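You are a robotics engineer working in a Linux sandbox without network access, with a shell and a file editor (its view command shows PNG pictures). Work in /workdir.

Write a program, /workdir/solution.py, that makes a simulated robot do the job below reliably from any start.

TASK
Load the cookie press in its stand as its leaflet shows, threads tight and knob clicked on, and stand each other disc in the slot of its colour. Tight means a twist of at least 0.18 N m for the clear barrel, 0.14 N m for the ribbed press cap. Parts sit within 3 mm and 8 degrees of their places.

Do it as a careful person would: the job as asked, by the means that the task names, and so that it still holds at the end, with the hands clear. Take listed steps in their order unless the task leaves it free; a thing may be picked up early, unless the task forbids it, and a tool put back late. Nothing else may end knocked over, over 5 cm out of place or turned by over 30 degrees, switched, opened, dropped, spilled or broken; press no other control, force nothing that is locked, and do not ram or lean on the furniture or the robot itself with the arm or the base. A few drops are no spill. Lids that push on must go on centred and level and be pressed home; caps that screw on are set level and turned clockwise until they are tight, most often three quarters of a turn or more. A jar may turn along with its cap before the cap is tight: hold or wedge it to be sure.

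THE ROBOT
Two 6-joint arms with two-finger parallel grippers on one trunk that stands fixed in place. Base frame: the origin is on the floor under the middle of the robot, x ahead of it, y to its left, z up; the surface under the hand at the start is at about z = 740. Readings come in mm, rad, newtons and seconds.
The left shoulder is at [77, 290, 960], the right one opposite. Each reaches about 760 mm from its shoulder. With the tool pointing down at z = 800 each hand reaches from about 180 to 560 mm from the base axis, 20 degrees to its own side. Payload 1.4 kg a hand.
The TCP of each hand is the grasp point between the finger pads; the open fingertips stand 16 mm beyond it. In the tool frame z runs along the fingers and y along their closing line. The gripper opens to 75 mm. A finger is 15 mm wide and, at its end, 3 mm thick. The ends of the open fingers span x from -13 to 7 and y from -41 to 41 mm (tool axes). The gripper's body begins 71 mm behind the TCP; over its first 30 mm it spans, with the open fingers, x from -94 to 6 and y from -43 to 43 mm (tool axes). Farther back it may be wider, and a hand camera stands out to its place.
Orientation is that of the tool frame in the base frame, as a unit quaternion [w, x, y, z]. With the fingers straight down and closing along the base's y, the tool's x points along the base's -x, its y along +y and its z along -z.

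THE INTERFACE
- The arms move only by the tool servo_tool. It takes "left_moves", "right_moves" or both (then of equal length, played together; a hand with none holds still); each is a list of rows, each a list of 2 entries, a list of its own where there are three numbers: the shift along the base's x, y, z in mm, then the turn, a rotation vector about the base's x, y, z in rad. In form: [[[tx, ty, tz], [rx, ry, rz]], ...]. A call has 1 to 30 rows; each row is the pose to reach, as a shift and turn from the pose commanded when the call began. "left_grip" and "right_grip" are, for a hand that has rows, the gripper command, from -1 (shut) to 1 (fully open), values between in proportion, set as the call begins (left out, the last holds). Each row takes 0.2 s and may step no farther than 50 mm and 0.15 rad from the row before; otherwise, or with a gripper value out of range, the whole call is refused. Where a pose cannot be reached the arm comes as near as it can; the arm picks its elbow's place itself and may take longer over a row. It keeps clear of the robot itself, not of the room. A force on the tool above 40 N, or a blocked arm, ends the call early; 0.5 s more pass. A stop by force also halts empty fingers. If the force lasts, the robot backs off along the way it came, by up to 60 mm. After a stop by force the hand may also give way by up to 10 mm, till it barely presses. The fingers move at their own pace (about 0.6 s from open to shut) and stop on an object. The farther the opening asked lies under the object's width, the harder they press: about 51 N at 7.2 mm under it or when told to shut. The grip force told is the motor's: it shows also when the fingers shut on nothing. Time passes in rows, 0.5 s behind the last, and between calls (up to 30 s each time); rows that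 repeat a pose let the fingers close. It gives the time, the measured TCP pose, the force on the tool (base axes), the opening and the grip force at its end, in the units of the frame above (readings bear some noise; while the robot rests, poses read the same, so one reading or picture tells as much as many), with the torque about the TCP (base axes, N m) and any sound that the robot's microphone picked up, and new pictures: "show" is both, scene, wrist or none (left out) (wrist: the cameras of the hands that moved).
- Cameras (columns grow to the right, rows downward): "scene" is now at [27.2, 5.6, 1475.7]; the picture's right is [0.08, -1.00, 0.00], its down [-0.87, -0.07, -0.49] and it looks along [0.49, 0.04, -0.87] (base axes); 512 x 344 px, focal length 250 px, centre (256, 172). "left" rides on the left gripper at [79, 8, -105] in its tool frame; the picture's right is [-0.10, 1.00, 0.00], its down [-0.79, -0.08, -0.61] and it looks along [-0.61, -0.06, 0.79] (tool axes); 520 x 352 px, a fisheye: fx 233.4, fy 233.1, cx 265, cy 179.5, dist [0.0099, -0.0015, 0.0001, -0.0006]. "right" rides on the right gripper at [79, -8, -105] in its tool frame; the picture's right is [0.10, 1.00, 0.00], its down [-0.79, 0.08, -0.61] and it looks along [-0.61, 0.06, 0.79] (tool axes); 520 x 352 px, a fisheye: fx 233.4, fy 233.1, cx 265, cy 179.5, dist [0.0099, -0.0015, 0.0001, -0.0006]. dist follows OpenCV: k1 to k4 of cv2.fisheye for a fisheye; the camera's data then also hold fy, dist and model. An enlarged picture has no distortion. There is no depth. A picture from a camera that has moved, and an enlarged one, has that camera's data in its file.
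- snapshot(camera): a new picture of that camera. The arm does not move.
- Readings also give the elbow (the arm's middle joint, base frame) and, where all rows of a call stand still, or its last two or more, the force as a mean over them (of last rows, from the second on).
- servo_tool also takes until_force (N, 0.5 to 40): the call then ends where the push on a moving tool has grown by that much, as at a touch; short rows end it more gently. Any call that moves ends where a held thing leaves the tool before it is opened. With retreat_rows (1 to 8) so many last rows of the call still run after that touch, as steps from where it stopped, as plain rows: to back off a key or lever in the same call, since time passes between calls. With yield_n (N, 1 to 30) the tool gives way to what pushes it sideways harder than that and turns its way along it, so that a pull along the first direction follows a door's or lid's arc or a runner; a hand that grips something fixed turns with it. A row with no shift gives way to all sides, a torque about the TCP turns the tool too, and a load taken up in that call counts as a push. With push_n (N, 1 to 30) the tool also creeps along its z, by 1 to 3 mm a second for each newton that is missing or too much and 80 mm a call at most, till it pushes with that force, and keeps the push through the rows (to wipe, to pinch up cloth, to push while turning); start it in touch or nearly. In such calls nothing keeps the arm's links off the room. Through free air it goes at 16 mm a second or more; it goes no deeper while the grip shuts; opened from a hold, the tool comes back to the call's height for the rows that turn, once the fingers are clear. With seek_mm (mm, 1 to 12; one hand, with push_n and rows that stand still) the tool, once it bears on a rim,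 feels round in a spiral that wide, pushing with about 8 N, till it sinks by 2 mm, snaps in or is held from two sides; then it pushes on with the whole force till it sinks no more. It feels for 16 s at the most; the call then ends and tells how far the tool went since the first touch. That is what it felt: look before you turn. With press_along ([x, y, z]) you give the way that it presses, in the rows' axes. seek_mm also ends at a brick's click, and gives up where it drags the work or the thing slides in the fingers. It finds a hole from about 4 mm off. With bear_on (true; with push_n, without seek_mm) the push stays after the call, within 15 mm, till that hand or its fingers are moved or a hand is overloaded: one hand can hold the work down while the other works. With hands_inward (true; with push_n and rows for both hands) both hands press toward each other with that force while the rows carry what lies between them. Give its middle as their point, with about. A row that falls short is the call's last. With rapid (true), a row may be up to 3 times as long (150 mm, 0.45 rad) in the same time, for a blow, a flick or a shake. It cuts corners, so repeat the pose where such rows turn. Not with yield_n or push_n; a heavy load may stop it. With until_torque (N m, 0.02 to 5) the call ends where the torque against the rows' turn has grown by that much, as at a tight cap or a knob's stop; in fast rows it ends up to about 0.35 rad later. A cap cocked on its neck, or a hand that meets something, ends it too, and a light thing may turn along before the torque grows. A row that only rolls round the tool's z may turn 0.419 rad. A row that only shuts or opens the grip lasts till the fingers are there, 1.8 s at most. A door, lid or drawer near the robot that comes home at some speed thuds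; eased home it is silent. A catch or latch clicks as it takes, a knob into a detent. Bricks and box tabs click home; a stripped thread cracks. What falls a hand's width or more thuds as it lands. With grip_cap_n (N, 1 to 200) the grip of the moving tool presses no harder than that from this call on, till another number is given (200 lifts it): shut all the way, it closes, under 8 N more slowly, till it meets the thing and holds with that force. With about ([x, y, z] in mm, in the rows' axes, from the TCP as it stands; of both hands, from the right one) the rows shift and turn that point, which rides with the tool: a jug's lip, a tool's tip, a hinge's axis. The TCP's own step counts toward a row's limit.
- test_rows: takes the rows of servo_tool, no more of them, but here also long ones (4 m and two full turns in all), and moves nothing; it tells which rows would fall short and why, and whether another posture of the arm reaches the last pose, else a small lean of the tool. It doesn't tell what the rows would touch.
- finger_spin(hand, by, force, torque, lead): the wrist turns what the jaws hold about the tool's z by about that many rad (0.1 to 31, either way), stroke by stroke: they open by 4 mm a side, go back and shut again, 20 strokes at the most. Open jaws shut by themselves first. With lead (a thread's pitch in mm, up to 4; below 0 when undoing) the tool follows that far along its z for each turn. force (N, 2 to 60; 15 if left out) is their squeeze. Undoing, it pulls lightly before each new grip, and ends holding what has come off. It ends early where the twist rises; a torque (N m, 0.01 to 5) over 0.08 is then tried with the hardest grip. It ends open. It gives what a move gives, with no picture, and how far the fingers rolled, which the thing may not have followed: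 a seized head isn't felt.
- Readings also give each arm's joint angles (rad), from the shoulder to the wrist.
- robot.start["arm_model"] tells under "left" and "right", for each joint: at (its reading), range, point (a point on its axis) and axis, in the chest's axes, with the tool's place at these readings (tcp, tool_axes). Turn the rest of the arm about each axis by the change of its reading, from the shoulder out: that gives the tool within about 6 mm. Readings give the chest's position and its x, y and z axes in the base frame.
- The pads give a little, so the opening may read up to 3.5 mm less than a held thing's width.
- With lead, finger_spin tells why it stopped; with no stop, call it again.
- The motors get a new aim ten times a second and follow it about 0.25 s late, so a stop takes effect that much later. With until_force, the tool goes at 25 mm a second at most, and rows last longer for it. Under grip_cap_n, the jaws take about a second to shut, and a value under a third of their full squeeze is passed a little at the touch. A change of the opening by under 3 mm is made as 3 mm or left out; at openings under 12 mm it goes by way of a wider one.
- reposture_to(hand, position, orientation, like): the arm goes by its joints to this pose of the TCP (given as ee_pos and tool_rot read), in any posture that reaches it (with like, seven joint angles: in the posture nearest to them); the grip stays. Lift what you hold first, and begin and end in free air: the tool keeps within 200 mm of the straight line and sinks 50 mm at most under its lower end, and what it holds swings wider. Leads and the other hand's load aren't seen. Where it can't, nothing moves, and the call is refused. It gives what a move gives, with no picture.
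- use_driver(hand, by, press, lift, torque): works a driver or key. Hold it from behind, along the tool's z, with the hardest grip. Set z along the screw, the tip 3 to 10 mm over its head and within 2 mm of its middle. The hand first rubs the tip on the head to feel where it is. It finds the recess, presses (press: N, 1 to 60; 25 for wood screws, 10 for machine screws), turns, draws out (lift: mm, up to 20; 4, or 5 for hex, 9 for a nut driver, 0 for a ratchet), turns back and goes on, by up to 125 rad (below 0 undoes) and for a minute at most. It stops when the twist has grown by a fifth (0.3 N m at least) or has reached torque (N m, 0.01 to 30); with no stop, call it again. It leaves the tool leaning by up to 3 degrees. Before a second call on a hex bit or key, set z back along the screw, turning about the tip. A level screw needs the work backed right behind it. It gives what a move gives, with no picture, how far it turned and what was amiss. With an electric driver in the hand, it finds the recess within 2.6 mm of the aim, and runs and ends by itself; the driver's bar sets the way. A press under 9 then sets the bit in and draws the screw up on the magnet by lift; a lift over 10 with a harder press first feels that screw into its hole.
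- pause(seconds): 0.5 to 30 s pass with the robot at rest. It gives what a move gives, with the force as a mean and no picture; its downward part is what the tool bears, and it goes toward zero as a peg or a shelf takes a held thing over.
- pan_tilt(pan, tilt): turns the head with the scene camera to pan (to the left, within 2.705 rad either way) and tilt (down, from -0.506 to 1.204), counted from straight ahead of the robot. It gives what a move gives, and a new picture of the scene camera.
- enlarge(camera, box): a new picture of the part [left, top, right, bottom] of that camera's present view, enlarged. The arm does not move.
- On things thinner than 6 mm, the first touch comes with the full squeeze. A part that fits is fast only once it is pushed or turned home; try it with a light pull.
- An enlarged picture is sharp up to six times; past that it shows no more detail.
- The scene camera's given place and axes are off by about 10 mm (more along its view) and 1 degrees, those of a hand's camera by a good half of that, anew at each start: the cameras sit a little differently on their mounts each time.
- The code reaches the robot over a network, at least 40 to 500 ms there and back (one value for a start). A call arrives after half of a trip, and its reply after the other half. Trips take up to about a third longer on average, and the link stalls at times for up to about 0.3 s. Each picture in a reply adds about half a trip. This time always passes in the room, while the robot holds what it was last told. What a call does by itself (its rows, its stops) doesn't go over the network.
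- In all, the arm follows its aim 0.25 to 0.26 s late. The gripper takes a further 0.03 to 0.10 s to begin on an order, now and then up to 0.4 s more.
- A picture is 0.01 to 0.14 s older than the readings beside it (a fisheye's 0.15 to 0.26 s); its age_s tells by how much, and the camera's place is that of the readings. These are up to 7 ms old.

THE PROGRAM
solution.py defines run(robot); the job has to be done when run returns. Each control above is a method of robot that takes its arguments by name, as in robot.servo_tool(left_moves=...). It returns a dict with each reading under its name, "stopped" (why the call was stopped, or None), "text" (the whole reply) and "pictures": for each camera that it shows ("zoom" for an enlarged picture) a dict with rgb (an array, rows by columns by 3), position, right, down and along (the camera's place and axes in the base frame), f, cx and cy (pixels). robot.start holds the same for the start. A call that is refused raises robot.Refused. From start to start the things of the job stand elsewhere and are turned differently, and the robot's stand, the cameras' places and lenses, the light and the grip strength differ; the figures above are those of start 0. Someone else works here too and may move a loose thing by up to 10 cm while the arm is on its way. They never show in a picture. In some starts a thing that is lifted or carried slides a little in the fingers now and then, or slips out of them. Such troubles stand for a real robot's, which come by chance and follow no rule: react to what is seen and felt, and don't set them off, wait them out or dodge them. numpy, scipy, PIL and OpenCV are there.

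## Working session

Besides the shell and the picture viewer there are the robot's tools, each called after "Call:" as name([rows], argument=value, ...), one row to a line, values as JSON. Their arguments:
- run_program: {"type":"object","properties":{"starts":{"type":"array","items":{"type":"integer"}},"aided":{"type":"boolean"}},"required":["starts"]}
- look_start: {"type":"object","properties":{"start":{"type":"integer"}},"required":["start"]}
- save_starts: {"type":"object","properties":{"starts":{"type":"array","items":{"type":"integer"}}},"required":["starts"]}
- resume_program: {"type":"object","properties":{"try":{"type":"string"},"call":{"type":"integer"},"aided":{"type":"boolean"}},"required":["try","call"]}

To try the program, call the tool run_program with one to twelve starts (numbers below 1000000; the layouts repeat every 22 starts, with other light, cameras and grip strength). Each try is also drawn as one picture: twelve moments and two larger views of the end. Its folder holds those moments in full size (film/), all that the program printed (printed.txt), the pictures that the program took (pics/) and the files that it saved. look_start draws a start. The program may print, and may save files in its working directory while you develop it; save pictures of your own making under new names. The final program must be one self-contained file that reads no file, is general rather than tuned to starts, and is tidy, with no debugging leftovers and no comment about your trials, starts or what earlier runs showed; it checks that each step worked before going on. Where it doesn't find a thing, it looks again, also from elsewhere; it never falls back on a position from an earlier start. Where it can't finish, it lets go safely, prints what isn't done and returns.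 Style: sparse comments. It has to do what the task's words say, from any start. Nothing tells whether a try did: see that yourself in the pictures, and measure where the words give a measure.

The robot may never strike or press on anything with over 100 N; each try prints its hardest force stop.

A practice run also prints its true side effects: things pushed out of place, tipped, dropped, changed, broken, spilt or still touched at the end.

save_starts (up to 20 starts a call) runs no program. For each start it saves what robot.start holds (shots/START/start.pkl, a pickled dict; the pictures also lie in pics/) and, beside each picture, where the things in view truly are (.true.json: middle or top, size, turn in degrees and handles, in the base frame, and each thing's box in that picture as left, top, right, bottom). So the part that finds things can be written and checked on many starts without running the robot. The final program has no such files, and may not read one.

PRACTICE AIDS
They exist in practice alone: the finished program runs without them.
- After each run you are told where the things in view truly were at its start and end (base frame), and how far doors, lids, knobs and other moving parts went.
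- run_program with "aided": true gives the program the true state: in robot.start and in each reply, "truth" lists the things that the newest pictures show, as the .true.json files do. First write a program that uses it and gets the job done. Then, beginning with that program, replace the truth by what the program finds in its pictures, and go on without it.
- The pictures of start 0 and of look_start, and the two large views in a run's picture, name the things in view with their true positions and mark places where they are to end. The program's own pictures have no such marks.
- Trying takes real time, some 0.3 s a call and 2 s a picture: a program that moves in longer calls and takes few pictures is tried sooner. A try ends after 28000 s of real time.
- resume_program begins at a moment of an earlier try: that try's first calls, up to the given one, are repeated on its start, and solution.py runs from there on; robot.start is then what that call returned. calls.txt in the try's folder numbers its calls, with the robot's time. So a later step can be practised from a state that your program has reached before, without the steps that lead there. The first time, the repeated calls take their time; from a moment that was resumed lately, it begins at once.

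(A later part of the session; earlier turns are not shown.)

```bash
cd /workdir && cat src/world.py src/plan.py
```

```text
from arm import *
from functools import lru_cache


def shell(r, z0, z1, gap=7.0):
    """Points over the side and top of an upright cylinder."""
    rings = [(r, z) for z in np.linspace(z0, z1, int((z1 - z0) / gap) + 2)] + [(a, z1) for a in np.arange(0, r - 3, gap)]
    return np.vstack([spokes(int(6.3 * a / gap) + 1) * a + z * UP for a, z in rings])


def lattice(low, high, gap):
    axes = [np.linspace(a, b, int(np.ceil((b - a) / gap)) + 1) for a, b in zip(low, high)]
    return np.stack(np.meshgrid(*axes), -1).reshape(-1, 3)


def level(T):
    return pose([*T[:2, 3], TABLE], rz(np.arctan2(T[1, 0], T[0, 0])))


FACE = np.array([(x, z) for z in np.arange(15.35, -8, -0.5)
                 for x in np.arange(4.75, np.interp(z, [-34, 1, 15.6], [-49, -21.3, -6]), -0.5)])


class Grip:
    """A way to hold a part: the tool's pose in the part's frame, and the width between the pads."""

    def __init__(self, G, width, tilt, kind):
        self.G, self.width, self.tilt, self.kind = G, width, tilt, kind

    def holds(self, opening):
        return max(self.width - 4.5, 1) < opening < self.width + 3


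def from_above(width, low, high, tilt, yaw=0):
    """The pads hold an upright part between two heights, their lowest corner at low."""
    R = hand(0, tilt)
    P = FACE[:, :1] * R[:, 0] + FACE[:, 1:] * R[:, 2]
    z = low + 0.25 - P[:, 2].min()
    touching = P[P[:, 2] + z <= min(high, low + 9)]
    return Grip(pose(R=rz(np.radians(yaw))) @ pose([-touching[:, 0].mean(), 0, z], R), width, tilt, 'above')


def from_side(width, z, tilt):
    R = hand(0, tilt)
    return Grip(pose(z * UP - R @ [-1, 0, 8], R), width, tilt, 'side')


def by_rim(tilt):
    R = hand(0, tilt)
    return Grip(pose(1.5 * UP - R @ [-0.5, 0, 11], R), 48.0, tilt, 'rim')


def by_faces(depth):
    return Grip(pose([24 - depth + 15.6, 0, 1.5], np.array([[0, 0, -1], [-1, 0, 0], [0, 1, 0]])), 3.0, 0, 'faces')


class Part:
    def __init__(self, name, shape, radius, height, grips, force, cover=None, turns=24, either_way=False):
        self.name, self.shape, self.radius, self.height, self.force = name, shape, radius, height, force
        self.points = np.vstack([shell(*c) for c in cover or [(radius, 0, height)]])
        self.body = np.vstack([spokes(12) * radius * 1.02 + z * UP for z in (0, height)])
        self.planes = solid(self.body)
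        self.cover = [drum(r + 1, a, b) for r, a, b in cover or [(radius, 0, height)]]
        self.flip = pose(height * UP, rx(np.pi))
        self.likes = [pose(R=rz(2 * np.pi * k / turns)) for k in range(turns)]
        self.grips = grips
        if either_way:
            self.likes += [S @ self.flip for S in self.likes]
        self.T = self.seat = None
        self.home = self.ends_known = False

    def centre(self, T=None):
        return apply(self.T if T is None else T, self.height / 2 * UP)


TILTS = (0, 8, 16, 24, 32, 38, 44, 48, 52, -12)
SPARES = {'star disc': WARM, 'heart disc': BLUE, 'fish disc': COOL, 'shell disc': WARM}


def make_parts():
    def above(width, low, high, yaw=0):
        return [from_above(width, low, high, t, yaw) for t in TILTS]

    def aside(width, z):
        return [from_side(width, z, t) for t in (-62, -54, -46, 46, 54, 62)]

    parts = [
        Part('nozzle ring', ring_shape(), 32, 21, above(56.5, 10.5, 21, 30), 25, turns=6),
        Part('tree disc', disc_shape(GREEN), 24, 3, above(48, 0.3, 3), 12),
        Part('clear barrel', barrel_shape(), 24, 95, above(48, 74, 95) + aside(48, 66), 40),
        Part('dough log', dough_shape(), 19.5, 50, above(39, 38, 47), 4, either_way=True),
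        Part('piston', piston_shape(), 20, 78, above(12, 53, 67), 25, [(20, 0, 7), (6, 7, 78)]),
        Part('press cap', cap_shape(), 29, 17, above(58, 3, 15), 40),
        Part('palm knob', knob_shape(), 19, 28, above(38, 12.5, 23.4), 40)]
    spare = [by_faces(13)] + [by_rim(t) for t in (-90, -75, -60, -45, 45, 60, 75)]
    parts += [Part(name, disc_shape(colour), 24, 3, spare, 15, turns=48, either_way=True) for name, colour in SPARES.items()]
    barrel = parts[2]
    barrel.grips += [Grip(barrel.flip @ g.G, g.width, g.tilt, g.kind) for g in barrel.grips]
    return {p.name: p for p in parts}


def box(x, y, z):
    return np.array([(a, b, c) for a in x for b in y for c in z], float)


class Hull:
    """Convex pieces, for quick distances to points."""

    def __init__(self, pieces):
        planes = [solid(p) for p in pieces]
        self.planes, self.first = np.vstack(planes), np.cumsum([0] + [len(p) for p in planes[:-1]])
        self.corners = np.vstack(pieces)

    def distance(self, P):
        return np.maximum.reduceat(P @ self.planes[:, :3].T + self.planes[:, 3], self.first, axis=1).min(initial=99)


@lru_cache(None)
def hand_hull(width, side):
    sections = [(15.6, -6, 3), (1, -21.5, 5), (-11, -31, 7), (-34, -49, 15.5), (-71, -90, 30)]
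    pieces = [np.vstack([box((back, 5), (k * width / 2, k * (width / 2 + thick)), (z,)) for z, back, thick in pair])
              for k in (-1, 1) for pair in (sections[:2], sections[1:4], sections[3:])]
    y = 8 if side == 'left' else -8
    camera = apply(pose((79, y, -105), ry(-0.66)), box((-16, 16), (-16, 16), (-29, 2)))
    return Hull(pieces + [box((-100, 12), (-52, 52), (-135, -65)), box((-85, -3), (-42, 42), (-205, -135)),
                          camera, box((0, 85), (y / 2 - 13, y / 2 + 13), (-140, -104))])


POCKETS = 36.0 * np.arange(4) - 54


def standing(x, z):
    """A disc on its rim with its middle at x and height z, facing along x."""
    return pose([x - 1.5, 0, z], ry(np.pi / 2))


def pocket(k):
    return standing(POCKETS[k], 29)


class World:
    """Where everything is, as far as it is known."""

    def __init__(self, belief):
        self.belief, self.parts = belief, make_parts()
        self.fixtures = {'robot': np.vstack([lattice((160, -430, 760), (160, 430, 895), 15),
                                             lattice((0, -430, 895), (160, 430, 895), 20)])}
        self.stand_points = np.vstack([lattice((-140, -48, DECK), (140, 48, DECK), 8),
                                       spokes(36) * 36 + SOCKET + 8 * UP])
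        self.holder = self.table = None
        self.slots, self.lodgers, self.pockets = {}, {}, {}

    def settle(self):
        """Parts that sit in the stand or the holder go along with it."""
        for part in self.parts.values():
            if part.seat is not None:
                part.T = self.belief.stand() @ part.seat
        for k, part in self.pockets.items():
            part.T = self.holder @ pocket(k)

    def unseat(self, part):
        part.T = part.seat = None
        self.lodgers, self.pockets = ({k: p for k, p in places.items() if p is not part}
                                      for places in (self.lodgers, self.pockets))

    def obstacles(self, *leave):
        clouds = list(self.fixtures.values()) + [apply(self.belief.stand(), self.stand_points)]
        if self.holder is not None:
            clouds.append(apply(self.holder, lattice((-72, -32, 18), (72, 32, 18), 8)))
        return np.vstack(clouds + [apply(p.T, p.points) for p in self.parts.values()
                                   if p.T is not None and p not in leave])


def clearance(side, q, T, width, points, load=None):
    """Room between the obstacles and an arm whose tool is at T. load is a held part with its pose in the tool."""
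    hull = hand_hull(int(width), side)
    near = points[np.abs(points - apply(T, (-20, 0, -60))).max(1) < 260]
    P = apply(inv(T), near)
    heights = apply(T, hull.corners)[:, 2] - TABLE
    room = [hull.distance(P[np.abs(P - (0, 0, -95)).max(1) < 150]), heights[hull.corners[:, 2] < -20].min()]
    if heights.min() < -0.6:
        return heights.min()
    joints = fk(side, q)[1]
    for centre in (joints[3], joints[4], 0.7 * joints[3] + 0.3 * joints[2]):
        room.append(np.linalg.norm(near - centre, axis=1).min(initial=199) - 48)
    if load is not None:
        part, H = load
        P = apply(inv(H), P)
        P = P[np.abs(P).max(1) < 140]
        room += [(P @ part.planes[:, :3].T + part.planes[:, 3]).max(1).min(initial=99),
                 apply(T @ H, part.body)[:, 2].min() - TABLE]
    return min(room)


def strain(q, spare):
    """How awkward a posture is; infinite if it can't be taken."""
    margin = np.minimum(q - LOW, HIGH - q).min()
    if spare < 1 or margin < 0.04:
        return np.inf
    stretch = (max(55 - spare, 0) / 25)**2 + (max(9 - spare, 0) / 4)**2
    return stretch + (max(0.2 - margin, 0) / 0.12)**2 + 0.25 * q[5]**2 + 0.8 * q[4]**2


def opening_for(grip):
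    return float(np.clip(grip.width + 19, 27, 75))


def pose_cost(arm, T, width, points, rise, limit=np.inf):
    """The cost of having the tool at T and of coming down to it from rise above."""
    if T[2, 2] > -0.35:
        return np.inf
    stops = [(S, *arm.joints(S, rough=True)) for S in (T, pose(rise * UP) @ T)]
    cost = max(strain(q, spare + 5 * i) for i, (_, q, spare) in enumerate(stops)) + 3 * T[2, 1]**2
    if cost >= limit:
        return np.inf
    room = min(clearance(arm.side, q, S, width, points) for S, q, _ in stops)
    return np.inf if room < 2.5 else cost + (max(13 - room, 0) / 5)**2


def best_pose(arm, poses, width, points, rise):
    best = np.inf, None
    for T in poses:
        cost = pose_cost(arm, T, width, points, rise, best[0])
        if cost < best[0]:
            best = cost, T
    return best


def raised(arm, T, z):
    """Joint readings for the tool at height z or higher over T, drawn toward the shoulder where it must be."""
    inward = (SH[arm.side] - T[:3, 3]) * [1, 1, 0]
    for back in (0, 30, 60, 100, 150, 200):
        q, spare = arm.joints(pose(max(z - T[2, 3], 0) * UP + back * inward / np.linalg.norm(inward)) @ T, rough=True)
        q = np.clip(q, LOW + 0.04, HIGH - 0.04)
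        if spare > 12:
            break
    return q


WAYS = np.vstack([UP, spokes(8), (spokes(8) + UP) * 0.7])


def route(arm, goal, width, points, load=None):
    """Joint stops that bring the arm to the goal clear of everything, or None."""
    def place(q):
        return arm.tool_at(q, rough=True)

    def room(q):
        return clearance(arm.side, q, place(q), width, points, load)

    def way_out(q):
        stops = [q]
        while room(stops[-1]) < 26 and len(stops) < 9:
            steps = [np.clip(arm.joints(pose(12 * d) @ place(stops[-1]), rough=True)[0], LOW + 0.02, HIGH - 0.02) for d in WAYS]
            stops.append(max(steps, key=room))
        return stops

    def free(stops, wanted, slope):
        fine = [q for a, b in zip(stops, stops[1:]) for q in np.linspace(a, b, int(np.abs(b - a).max() / 0.04) + 2)[1:]]
        spots = np.array([place(q)[:3, 3] for q in fine])
        needs = np.minimum(wanted, np.minimum(*(r - 1 + slope * np.linalg.norm(spots - T[:3, 3], axis=1) for r, T in ends)))
        return all(room(fine[i]) >= needs[i] for i in np.argsort(np.arange(len(fine)) % 4, kind='stable'))

    def links(first, last):
        yield []
        for z in (830, 860, 895, 935, 980, 1030):
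            a, b, middle = (raised(arm, place(q), z) for q in (first, last, (first + last) / 2))
            yield from ([middle], [a], [b], [a, b], [a, middle, b])
        rng = np.random.default_rng(0)
        for _ in range(40):
            a, b = (raised(arm, T, T[2, 3] + rng.uniform(0, 90)) for T in map(place, (first, last)))
            yield [a, np.clip((a + b) / 2 + [0, -0.5, 0, 0, 0, 0] + rng.normal(0, 0.25, 6), LOW + 0.1, HIGH - 0.1), b]

    ends = [(room(q), place(q)) for q in (arm.q, goal)]
    for escape, wanted, slope in ((False, 22, 0.2), (True, 22, 0.12), (True, 11, 0.03)):
        out, back = (way_out(q) if escape else [q] for q in (arm.q, goal))
        for via in links(out[-1], back[-1]):
            if free(out + via + back[::-1], wanted, slope):
                return out[1:] + via + back[::-1]
    return None
from survey import *

# for each part of the press: the height of its seat above the deck, and how far above that it first meets a rim
STACK = {'nozzle ring': (0.0, 8.0), 'tree disc': (6.5, 14.5), 'clear barrel': (9.5, 11.5), 'dough log': (9.5, 95.0),
         'piston': (59.5, 45.0), 'press cap': (93.5, 33.0), 'palm knob': (126.5, 11.0)}
# parts that are let go above their seat, as the fingers can't follow them in
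SHORT = {'tree disc': 14.6, 'dough log': 58.5}
TWIST = {'clear barrel': 0.18, 'press cap': 0.14}
PITCH = 3.0


def seat_of(world, part, slot=None):
    """A part's place in the stand's frame, and how far above it the part first meets a rim."""
    if part.name in HUES:
        return standing(SLOTS[world.slots[part.name] if slot is None else slot], 32), 14.0
    height, entry = STACK[part.name]
    return pose(SOCKET + height * UP), entry


def rise_over(part, T, tool):
    """How far to lift the tool so that its fingertips are well above the part at T."""
    return apply(T, part.body)[:, 2].max() + 26 - apply(tool, (0, 0, 15.6))[2]


class Option:
    def __init__(self, cost, arm, grip, like):
        self.cost, self.arm, self.grip, self.like = cost, arm, grip, like


def options_at(arms, part, T, points, grips, rise=None):
    """For each arm and grip, the best way to have the part in hand at T."""
    table = {}
    for arm in arms:
        for grip in grips:
            best = Option(np.inf, arm, grip, None)
            for like in part.likes:
                tool = T @ like @ grip.G
                cost = pose_cost(arm, tool, opening_for(grip), points, rise or rise_over(part, T, tool), best.cost)
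                if cost < best.cost:
                    best = Option(cost, arm, grip, like)
            if best.like is not None:
                best.cost += (min(abs(grip.tilt), 90 - abs(grip.tilt)) / 40)**2 + 0.7 * (grip.kind == 'rim')
                table[arm, grip] = best
    return table


def stroke_range(arm, part, grip, T, points):
    """The turns in degrees, either way from the part's pose T, that the hand can make with it."""
    ends = []
    for way in (1, -1):
        angle = 0
        while abs(angle) < 100 and pose_cost(arm, swivelled(T, T[:3, 3], [angle + 10 * way])[0] @ grip.G,
                                             opening_for(grip), points, 0) < 4.5:
            angle += 10 * way
        ends.append(angle)
    return ends


def seat_options(world, arms, part, slot=None):
    seat, entry = seat_of(world, part, slot)
    short = SHORT.get(part.name, 0)
    T, points = pose((short + 11) * UP) @ world.belief.stand() @ seat, world.obstacles(part)
    table = options_at(arms, part, T, points, [g for g in part.grips if g.kind != 'side'], entry - short + 8)
    for o in table.values():
        if part.name in TWIST:
            o.cost += (70 / max(np.ptp(stroke_range(o.arm, part, o.grip, T @ o.like, points)), 10))**2
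        if part.name in (*TWIST, 'palm knob'):
            o.cost += (o.grip.tilt / 40)**4
    return table


def free_spots(world, arms, part, radius):
    """A few open places on the table: one for both arms, and one nearer to each."""
    points = world.obstacles(part)
    grid = np.array([p for p in lattice((260, -420, TABLE), (600, 420, TABLE), 20)
                     if cv2.pointPolygonTest(world.table, tuple(p[:2]), True) > 55])
    room = cKDTree(points[:, :2]).query(grid[:, :2])[0] - radius
    crowding = (np.maximum(55 - room, 0) / 18)**2 + 1e3 * (room < 14)
    far = [((np.linalg.norm((grid - SH[a.side])[:, :2], axis=1) - 400) / 90)**2 for a in arms]
    spots = []
    for cost in (np.maximum(*far), np.maximum(*far), *far):
        cost = cost + crowding + sum(1e3 * (np.linalg.norm(grid - s, axis=1) < 70) for s in spots)
        if cost.min() < 1e3:
            spots.append(grid[cost.argmin()])
    return spots


class Move:
    """One carry: to the part's seat, or to a stop on the way, which is a pose on the table or a slot of the stand."""

    def __init__(self, here, there, extra=0.0, spot=None, slot=None):
        costs = {k: here[k].cost + there[k].cost for k in here if k in there}
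        best = min(costs, key=costs.get, default=None)
        self.cost, self.take, self.leave = costs.get(best, np.inf) + extra, here.get(best), there.get(best)
        self.spot, self.slot = spot, slot


def cheapest(moves):
    return min(moves, key=lambda m: m.cost, default=Move({}, {}))


def other_slots(world, part):
    """The free slots in which a disc may wait: not its own, nor the one that is needed to clear its own."""
    k = world.slots[part.name]
    while world.lodgers.get(k, part) is not part:
        k = world.slots[world.lodgers[k].name]
    return [j for j in range(4) if j not in world.lodgers and j != k]


def stops_for(world, arms, part, points, any_way):
    """Places to leave a part at on its way, each with its options there and what stopping there costs."""
    if part.name in HUES:
        owners = {world.slots[name]: world.parts[name] for name in HUES}
        return [(seat_options(world, arms, part, k), dict(slot=k, extra=3.5 + 3 * (owners[k].seat is not None)))
                for k in other_slots(world, part)]
    rests = [pose()]
    if any_way and part.name in ('clear barrel', 'dough log'):
        rests += [pose(R=rz(a)) @ lying(part.radius) @ pose(-part.height / 2 * UP) for a in np.arange(12) * np.pi / 6]
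    spots = [pose(p) @ rest for rest in rests for p in free_spots(world, arms, part, part.radius + 30 * (rest[2, 2] < 0.5))]
    return [(options_at(arms, part, T, points, part.grips), dict(spot=T, extra=3.5)) for T in spots]


def plan_move(world, arms, part, here=None, aside=False):
    """The next carry of a part; aside, it is to a stop in any case."""
    points = world.obstacles(part)
    here = here or options_at(arms, part, part.T, points, part.grips)
    there = seat_options(world, arms, part)
    best = cheapest([] if aside else [Move(here, there)])
    for any_way, bearable in ((False, 5), (True, 1e3)):
        if best.cost > bearable:
            stops = stops_for(world, arms, part, points, any_way)
            onward = [Move(stop, there).cost + kind['extra'] for stop, kind in stops]
            onward = [min(cost, *(Move(stop, other).cost + c + kind['extra'] for (other, _), c in zip(stops, onward)))
                      for (stop, kind), cost in zip(stops, onward)]
            best = cheapest([best] + [Move(here, stop, **dict(kind, extra=c)) for (stop, kind), c in zip(stops, onward)])
    return best


def hemmed_in(world, arms, part):
    """Whether the finished press will stand in the way of taking this spare disc."""
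    press = [world.parts[name] for name in STACK]
    tower = [apply(world.belief.stand() @ seat_of(world, p)[0], p.points) for p in press]
    points = world.obstacles(part, *press)
    free, later = (min((o.cost for o in options_at(arms, part, part.T, P, part.grips[:1]).values()), default=np.inf)
                   for P in (points, np.vstack([points] + tower)))
    return later > free + 2


def in_the_way(world, arms, part):
    """The loose parts that had better go before the hand goes for this one."""
    def cost(gone):
        options = options_at(arms, part, part.T, world.obstacles(part, *gone), part.grips).values()
        return min((o.cost for o in options), default=99) + 2.5 * len(gone)

    distance = {p: np.linalg.norm(p.centre() - part.centre()) for p in world.parts.values()
                if p is not part and p.T is not None and p.seat is None}
    gone = [p for p in sorted(distance, key=distance.get) if distance[p] < 280] if cost([]) > 5 else []
    for p in gone[::-1]:
        gone = min([q for q in gone if q is not p], gone, key=cost)
    return min([], gone, key=cost)
```

```bash
cd /workdir && cat src/survey.py
```

```text
from world import *
from scipy.optimize import linear_sum_assignment

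# ranges of: warmth (0 grey, 1 as the table), pinkness, and brightness against the table
TONES = {
    'table': ((0.72, 1.45), (-0.16, 0.2), (-0.7, 0.35)),
    'slate': ((-0.7, 0.25), (-0.25, 0.3), (-2.5, -0.05)),
    'black': ((-0.7, 0.6), (-0.3, 0.4), (-3.5, -0.25)),
    'white': ((-0.5, 0.35), (-0.2, 0.2), (0.22, 1.2)),
    'paper': ((-0.5, 0.25), (-0.14, 0.18), (0.05, 1.2)),
    'milky': ((-0.5, 0.5), (-0.2, 0.2), (-0.15, 0.4)),
    'dough': ((0.45, 1.45), (-0.7, -0.27), (-0.3, 0.9)),
    'red': ((0.7, 4), (0.85, 5), (-2.5, 0.1)),
    'green': ((-2, 0.5), (-5, -0.9), (-1, 0.9)),
    'pink': ((-0.6, 0.7), (0.4, 1.8), (-0.5, 0.7)),
    'blue': ((-6, -0.9), (-1.2, 0.8), (-1, 0.8)),
    'yellow': ((1.2, 4), (-2.2, -0.45), (-0.5, 0.9)),
    'orange': ((1.45, 4), (-0.3, 0.85), (-0.6, 0.6)),
}


def chroma(rgb):
    l = np.log(rgb + 8.0)
    return np.stack([l[..., 0] - l[..., 1], l[..., 2] - l[..., 1], l[..., 1]], -1)


def inside(view, uv):
    return (uv > 1).all(-1) & (uv < [view.w - 2, view.h - 2]).all(-1)


class Palette:
    """Tells colours apart against those of the table and of white things, as one camera shows them."""

    def __init__(self, view, other=None):
        uv = view.px(lattice((250, -350, TABLE), (900, 350, TABLE), 6))
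        seen = chroma(sample(smooth(view, 0.8), uv[inside(view, uv)]))
        self.table = np.median(seen[seen[:, 0] - seen[:, 1] > 0.4], 0)
        pale = seen[(seen[:, 2] > self.table[2] + 0.2) & (seen[:, 1] > self.table[1] + 0.15)]
        self.grey = np.median(pale, 0) if len(pale) > 20 else self.table + [-0.22, 0.27, 0.43]
        if other is not None:
            self.grey = self.table + other.grey - other.table

    def tones(self, rgb):
        c = chroma(rgb) - [*self.grey[:2], self.table[2]]
        a, b = (self.table - self.grey)[:2] / np.sum((self.table - self.grey)[:2]**2)
        return c @ np.array([[a, -b, 0], [b, a, 0], [0, 0, 1]])

    def share(self, tones, name):
        low, high = np.array(TONES[name]).T
        return np.clip(np.minimum(tones - low, high - tones) / (0.2, 0.1, 0.16) + 0.5, 0, 1).prod(-1).astype(np.float32)


def cylinder(r, z0, z1):
    return np.vstack([spokes(20) * r + z * UP for z in (z0, z1)])


def paint(view, T, pieces, corner=(0, 0), size=None):
    """The pixels that convex pieces at T cover."""
    mask = np.zeros(size or (view.h, view.w), np.uint8)
    for piece in pieces:
        uv = ((view.px(apply(T, piece)) - corner) * 8).clip(-3e4, 3e4).astype(np.int32)
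        cv2.fillConvexPoly(mask, cv2.convexHull(uv), 255, cv2.LINE_AA, 3)
    return mask.astype(np.float32) / 255


def grown(mask, pixels):
    return cv2.dilate(mask, cv2.getStructuringElement(cv2.MORPH_ELLIPSE, (2 * int(pixels) + 1,) * 2))


class Sheet:
    """One picture of the table, and what has been explained in it."""

    def __init__(self, view, palette):
        self.view, self.palette = view, palette
        self.tones = palette.tones(smooth(view, 0.6))
        self.wood = palette.share(self.tones, 'table')
        self.taken = np.zeros_like(self.wood)

    def scale(self, p):
        return self.view.f / np.linalg.norm(p - self.view.T[:3, 3])

    def claim(self, T, pieces, margin=2):
        self.taken = np.maximum(self.taken, grown(paint(self.view, T, pieces), margin * self.scale(T[:3, 3])))

    def spot(self, tone, pieces, rests, allowed, around=None):
        """Places where pieces in one of their resting poses cover a patch of the tone, with a score for each."""
        view, found = self.view, []
        share = self.palette.share(self.tones, tone) * (1 - self.taken)
        ground = (self.wood if around is None else 1 - share) * (1 - self.taken) + 0.6 * self.taken - share
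        points = np.vstack(pieces)
        middle = (points.min(0) + points.max(0)) / 2
        size = np.ptp(points, axis=0).max()
        gap = np.ones((1 + 2 * int(size * self.scale([450, 0, TABLE]) / 45),) * 2)
        patches = cv2.morphologyEx((share > 0.5).astype(np.uint8), cv2.MORPH_CLOSE, gap)
        _, _, stats, centres = cv2.connectedComponentsWithStats(patches)
        for box, uv in zip(stats[1:], centres[1:]):
            k = self.scale(view.hit(uv, TABLE))
            if box[4] < 0.02 * (size * k)**2 or not allowed(view.hit(uv, TABLE), max(box[2:4]) / k / 2):
                continue
            for rest in rests:
                anchor = apply(rest, middle)
                T, reach = pose(view.hit(uv, anchor[2]) - anchor) @ rest, max(box[2:4]) // 2 + 3
                for _ in range(3):
                    at = view.px(apply(T, middle))
                    half = int(min(np.abs(view.px(apply(T, points)) - at).max() + 9 * k + 2, 400))
                    corner = at.round() - half
                    body = paint(view, T, pieces, corner, (2 * half + 1,) * 2)
                    band = grown(body, max(6 * k, 2)) - grown(body, 1)
                    crop = [cv2.getRectSubPix(cv2.copyMakeBorder(m, 1, 1, 1, 1, cv2.BORDER_CONSTANT, value=0),
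                                              (2 * (half + reach) + 1,) * 2, tuple(at.round() + 1)) for m in (share + 0.5 * self.taken, ground)]
                    score = sum(w * cv2.matchTemplate(c, m / (m.sum() + 1e-6), cv2.TM_CCORR)
                                for w, c, m in zip((0.65, 0.35), crop, (body, band)))
                    _, best, _, step = cv2.minMaxLoc(score)
                    T = pose(view.hit(at + step - reach, anchor[2]) - anchor) @ rest
                    if best < 0.25 or np.abs(np.array(step) - reach).max() < 3:
                        break
                    reach = reach // 3 + 2
                if allowed(apply(T, middle), 0):
                    found.append((best, T, self))
        return found


def turned(rest, step, span=360):
    return [pose(TABLE * UP, rz(np.radians(a))) @ rest for a in range(0, span, step)]


def lying(r, lean=0.0):
    return pose(r * UP, ry(np.pi / 2 + lean))


LEAFLET = np.array([[0, -210, 0], [0, 210, 0], [152, 210, 260], [152, -210, 260]], float)
HOLDER = box((-72, 72), (-32, 32), (0, 18))
STAND = box((-140, 140), (-48, 48), (0, DECK))
RING_WALL = [np.vstack([hexagon(flats, z)[[i - 1, i]] for flats in (56.5, 42) for z in (0, 21)]) for i in range(6)]

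# for each part: its tone, the pieces that show it, and the ways it can rest on the table
LOOKS = {
    'press cap': ('red', [cylinder(29, 0, 16)], turned(pose(), 360)),
    'nozzle ring': ('red', RING_WALL, turned(pose(), 15, 60)),
    'tree disc': ('green', [cylinder(24, 0, 3)], turned(pose(18 * UP), 360)),
    'palm knob': ('black', [cylinder(19, 14, 25), cylinder(11.6, 0, 14)], turned(pose(), 360)),
    'dough log': ('dough', [cylinder(19, 0, 50)], turned(pose(), 360)),
    'clear barrel': ('milky', [cylinder(24, 0, 95)], turned(lying(24), 12, 180) + turned(pose(), 360)),
    'piston': ('white', [cylinder(20, 0, 6.6)], turned(pose(), 360)),
}


def leaflet_shape():
    s = Shape()
    a, b, c, d = LEAFLET
    s.fixed = [line(a, b, [-1, 0, -1], COOL, 40), line(c, d, [1, 0, 1], BRIGHT, 10, 0.2)]
    for foot, top, k in ((a, d, -1), (b, c, 1)):
        knee = 0.7 * foot + 0.3 * top
        s.fixed += [line(foot, knee, [0, k, 0], COOL, 12), line(knee, top, [0, k, 0], BRIGHT, 8, 0.3)]
    return s


def holder_shape():
    s = Shape()
    box_sides(s, rectangle(72, 32), 0, 18, BLUE, 14, weight=0.7)
    s.solids = [prism(rectangle(71, 31), 0.4, 17.6)]
    s.fixed = [outline(rectangle(2.6, 23, (x, 0)) + 18 * UP, DARK, 5, 0.5)[np.r_[2, 5:10, 12, 15:20]] for x in POCKETS]
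    return s


def best_of(found, shape, prior, keep=4, reaches=(6, 4, 2.5, 2, 1.5)):
    """Fits the likeliest places to the edges in the picture; gives score, pose and sheet of the best."""
    results = []
    for score, T, sheet in sorted(found, key=lambda f: -f[0])[:keep]:
        if score > 0.35:
            fix = refine(shape, [sheet.view], T, prior, reaches=reaches)
            results.append((score + 0.4 * fix.support, fix.T if fix.support > 0.3 else T, sheet))
    return max(results, key=lambda r: r[0], default=(0.0, None, None))


HUES = {'star disc': -25, 'heart disc': 70, 'fish disc': 180, 'shell disc': 12}


def hue_of(palette, view, points, weaker=65):
    """The strongest colour among these points, as warmth and pinkness."""
    uv = view.px(points)
    ok = inside(view, uv)
    if ok.sum() < 0.5 * len(uv):
        return np.zeros(2)
    tones = palette.tones(sample(smooth(view, 0.6), uv[ok]))[:, :2]
    strength = np.linalg.norm(tones, axis=1)
    return tones[strength >= np.percentile(strength, weaker)].mean(0)


def pair_up(names, hues):
    """Which of the hues belongs to each of the named discs."""
    wanted = np.array([spokes(1, np.radians(HUES[n]))[0, :2] for n in names])
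    hues = np.array(hues)
    rows, columns = linear_sum_assignment(-wanted @ (hues / np.maximum(np.linalg.norm(hues, axis=1, keepdims=True), 0.5)).T)
    return {names[r]: c for r, c in zip(rows, columns)}


def rim_hue(palette, view, T):
    """The colour of the near rim of a disc that stands at T, low enough to have its stand behind it."""
    eye = apply(inv(T), view.T[:3, 3]) * [1, 1, 0]
    rim = spokes(90) * 23
    rim = rim[(np.abs(rim @ T[2, :3] + 3) < 6) & (rim @ np.cross(T[2, :3], UP) * (eye @ np.cross(T[2, :3], UP)) > 0)]
    return hue_of(palette, view, apply(T, np.vstack([rim + z * UP for z in np.arange(-2.5, 6, 0.5)])), 85)


def tone_share(palette, view, points, blocks, tone):
    """How many of those of the points that are in sight show the tone."""
    uv = view.px(points[~hidden(points, view.T[:3, 3], blocks)])
    uv = uv[inside(view, uv)]
    return palette.share(palette.tones(sample(smooth(view, 0.8), uv)), tone).mean() if len(uv) > 3 else np.nan


def suits(name, hue):
    return hue @ spokes(1, np.radians(HUES[name]))[0, :2] > max(0.75 * np.linalg.norm(hue), 0.5)


def in_area(p, margin):
    return 150 - margin < p[0] < 850 + margin and -560 - margin < p[1] < 560 + margin


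class Survey:
    """Reads the head camera's pictures into the world."""

    def __init__(self, robot, world):
        self.robot, self.world, self.belief = robot, world, world.belief
        self.stand_shape, self.holder_shape = stand_shape(), holder_shape()
        self.pictures = self.palette = self.rest = None

    def shoot(self):
        wide = self.robot.pan_tilt(pan=0.0, tilt=1.03)['pictures']['scene']
        view = View(wide)
        self.pictures = [wide]
        for sides in ((-60, 480), (-480, 60)):
            uv = view.px(box((180, 780), sides, (TABLE, TABLE + 30)))
            low, high = np.maximum(uv.min(0), 0), np.minimum(uv.max(0), [view.w, view.h])
            self.pictures.append(self.robot.enlarge(camera='scene', box=np.r_[low, high].round().tolist())['pictures']['zoom'])

    def camera(self, x=None):
        return nudge(View(self.pictures[0]).T, (self.belief.x if x is None else x)[Belief.HEAD])

    def read(self, *held):
        views = [View(p, self.camera()) for p in self.pictures]
        self.palette = self.palette or Palette(views[0])
        self.sheets = [Sheet(v, self.palette) for v in views]
        self.find_leaflet()
        self.find_table()
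        self.find_stand()
        self.find_holder(held)
        for part in map(self.world.parts.get, LOOKS):
            if part not in held:
                self.find_part(part)
        self.find_clutter()

    def claim(self, T, pieces, margin=2):
        for sheet in self.sheets:
            sheet.claim(T, pieces, margin)

    def spots(self, tone, pieces, rests):
        return [f for sheet in self.sheets[1:] for f in sheet.spot(tone, pieces, rests, self.on_table)]

    def on_table(self, p, margin):
        return in_area(p, margin) and cv2.pointPolygonTest(self.world.table, tuple(p[:2]), True) > -margin - 5

    def find_leaflet(self):
        rests = [pose(TABLE * UP, rz(a)) for a in np.arange(-0.3, 0.31, 0.1)]
        found = self.sheets[0].spot('paper', [LEAFLET], rests, lambda p, m: 400 < p[0] < 1500 and abs(p[1]) < 700, 1)
        score, T, _ = best_of(found, leaflet_shape(), spread(25, 2, 1.5, 8), reaches=(60, 40, 25, 14, 9, 6))
        if score > 0.6:
            board = np.array([(-6 + 152 * a, y, 262 * a) for a in np.linspace(0, 1, 22) for y in np.linspace(-215, 215, 30)])
            self.world.fixtures['leaflet'] = apply(T, board)
            self.claim(T, [LEAFLET], 5)

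    def find_table(self):
        sheet = self.sheets[0]
        wood = (sheet.wood > 0.5) & (sheet.tones[..., 2] > -0.28)
        wood = cv2.morphologyEx(wood.astype(np.uint8), cv2.MORPH_OPEN, np.ones((3, 3)))
        _, labels = cv2.connectedComponents(wood)
        uv = sheet.view.px(lattice((280, -300, TABLE), (600, 300, TABLE), 20)).astype(int)
        top = np.bincount(labels[uv[:, 1], uv[:, 0]], minlength=2)[1:].argmax() + 1
        P = sheet.view.hit(np.argwhere(labels == top)[:, ::-1], TABLE)
        self.world.table = cv2.convexHull(P[(P[:, 0] < 1100) & (np.abs(P[:, 1]) < 900), :2].astype(np.float32))

    def find_stand(self):
        wide = self.sheets[0]
        found = sorted(wide.spot('slate', [STAND], turned(pose(), 10, 180), self.on_table), key=lambda f: -f[0])[:2]
        views = [s.view for s in self.sheets[1:]]
        placed_parts = [s for p in self.world.parts.values() if p.seat is not None for s in placed(p.T, [p.planes])]
        unsure = spread(15, 20, 1, 6) if self.belief.stand0 is None else spread(8, 2, 0.3, 6)
        fixes = [refine(self.stand_shape, views, T @ pose(R=rz(a)), unsure, placed_parts, (9, 9, 6, 4, 2.5, 2, 1.5))
                 for score, T, _ in found if score > 0.45 for a in (0, np.pi)]
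        best = max(fixes, key=lambda f: f.count, default=None)
        if best is None or best.support < 0.3:
            raise Trouble('the stand is not in sight')
        if self.belief.stand0 is None or np.linalg.norm(between(self.belief.stand(), best.T) * [1, 1, 0, 0, 0, 150]) > 9:
            self.belief.reset_stand(level(best.T))
            prior, update = self.belief.sight(self.camera, self.belief.stand, np.zeros((6, 6)))
            update(refine(self.stand_shape, views, best.T, prior, placed_parts, (2.5, 2, 1.5), self.belief.stand()))
            for sheet in self.sheets:
                sheet.view.T = self.camera()
        stand = self.belief.stand()
        self.world.settle()
        for part in self.world.lodgers.values():
            self.claim(part.T, [part.body], 3)
        self.claim(stand, [STAND, cylinder(38, 0, 30) + SOCKET * [1, 1, 0]], 3)
        if not self.world.slots:
            hues = [max((hue_of(self.palette, v, apply(stand, spokes(16) * 8 + [x, -36, DECK])) for v in views),
                        key=np.linalg.norm) for x in SLOTS]
            self.world.slots = pair_up(list(HUES), hues)

    def find_holder(self, held):
        world = self.world
        score, T, sheet = best_of(self.spots('white', [HOLDER], turned(pose(), 10, 180)), self.holder_shape, spread(5, 1, 0.3, 6))
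        if score > 0.65 and world.holder is None:
            world.holder = level(T)
        elif score > 0.65:
            T = level(T if T[:3, 0] @ world.holder[:3, 0] > 0 else T @ pose(R=rz(np.pi)))
            x, y, _, _, _, turn = np.abs(between(pose(), inv(world.holder) @ T))
            if x > 45 or y > 12 or turn > 0.12:
                world.holder = T
        if world.holder is None:
            return
        self.claim(world.holder, [HOLDER, box((-57, 57), (-22, 22), (18, 53))])
        face = np.vstack([spokes(24) * r + 1.5 * UP for r in (15, 20, 23)])
        self.fill_pockets(lambda T: max((hue_of(self.palette, s.view, apply(T, face[face[:, 0] < -4]))
                                         for s in self.sheets[1:]), key=np.linalg.norm), held)

    def fill_pockets(self, hue_at, held=()):
        """Looks for the discs that are not accounted for in the holder's other pockets."""
        world = self.world
        lost = [name for name, p in world.parts.items()
                if name in HUES and p.seat is None and p not in (*held, *world.pockets.values())]
        free = [k for k in range(4) if k not in world.pockets]
        hues = [hue_at(world.holder @ pocket(k)) for k in free]
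        for name, i in pair_up(lost, hues).items() if lost else ():
            if suits(name, 1.25 * hues[i]):
                world.pockets[free[i]] = world.parts[name]
        world.settle()

    def find_part(self, part):
        tone, pieces, rests = LOOKS[part.name]
        if part.seat is None:
            score, T, _ = best_of(self.spots(tone, pieces, rests), part.shape, spread(5, 1, 0.3, 6))
            T, part.score = (T if score > 0.6 else None), score
            same = part.T is not None and T is not None and np.linalg.norm(part.centre() - part.centre(T)) < 15
            part.ends_known &= same and abs(T[:3, 2] @ part.T[:3, 2]) > 0.9
            part.T = T @ part.flip if part.ends_known and T[:3, 2] @ part.T[:3, 2] < 0 else T
        if part.T is not None:
            self.claim(part.T, pieces + [cylinder(7, 0, part.height)], 3)

    def find_clutter(self):
        """Whatever else stands on the table, as high as its outline in the picture allows."""
        low = []
        disc = self.world.parts['tree disc']
        if disc.T is not None and abs(disc.T[2, 3] - TABLE - 18) < 3 and not disc.home:
            self.rest = level(disc.T)
        if self.rest is not None:
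            self.claim(self.rest, [cylinder(30, 0, 18)], 4)
            low.append(apply(self.rest, np.vstack([shell(30, 0, 3), shell(12, 3, 15)])))
        coaster = [cylinder(34, 0, 4)]
        for score, T, _ in self.spots('white', coaster, turned(pose(), 360)):
            if score > 0.65:
                self.claim(T, coaster, 4)
                low.append(apply(T, shell(34, 0, 4)))
        sheet = self.sheets[0]
        other = cv2.blur(((sheet.wood < 0.3) & (sheet.taken < 0.3)).astype(np.float32), (2, 2))
        ground = lattice((210, -600, TABLE), (900, 700, TABLE), 9)
        ground = ground[[cv2.pointPolygonTest(self.world.table, tuple(p[:2]), True) > 14 for p in ground]]
        columns = ground[:, None] + np.arange(1, 150, 9)[:, None] * UP
        filled = np.cumprod(sample(other, sheet.view.px(columns))[..., 0] > 0.6, axis=1).astype(bool)
        self.world.fixtures['clutter'] = np.vstack([columns[filled]] + low)


def thread_scores(view, T):
    """How well the barrel's end at the origin of T shows a thread that starts 1.5 or 3 mm in, for each angle of that start."""
    eye = apply(inv(T), view.T[:3, 3])
    a, z = np.arctan2(eye[1], eye[0]) + np.radians(np.arange(-50, 51, 2)), np.arange(-6, 18, 0.1)[:, None]
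    wall = np.stack(np.broadcast_arrays(24 * np.cos(a), 24 * np.sin(a), z), -1)
    strip = sample(smooth(view, 1.0, True), view.px(apply(T, wall)))
    step = np.median(np.linalg.norm(strip[6:106] - strip[:100], axis=2), axis=1)
    rim = np.argmax(step > 0.5 * step.max())
    rim += step[rim:rim + 6].argmax() + 3
    blue = strip[..., 2]
    lines = np.tanh((blue - np.maximum(np.roll(blue, 13, 0), np.roll(blue, -13, 0))) / 12)
    helix = rim + ((a / (2 * np.pi) - np.arange(60)[:, None] / 60) % 1 * 30).round().astype(int)
    return [np.max([(lines[helix + k, np.arange(len(a))] + lines[helix + k + 30, np.arange(len(a))]).mean(1)
                    for k in (gap - 3, gap, gap + 3)], axis=0) for gap in (15, 30)]


def uprightness(part, foot_view, top_view):
    """Above zero if the barrel's ends are as its pose has them: the thread starts farther from the rim at the top."""
    right = wrong = 0
    for T in swivelled(part.T, part.centre(), range(-4, 5)):
        foot = thread_scores(foot_view, T)
        top = np.roll(np.flip(thread_scores(top_view, T @ part.flip), 1), 1, 1)
        right, wrong = max(right, (foot[0] + top[1]).max()), max(wrong, (foot[1] + top[0]).max())
    return right - wrong
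```

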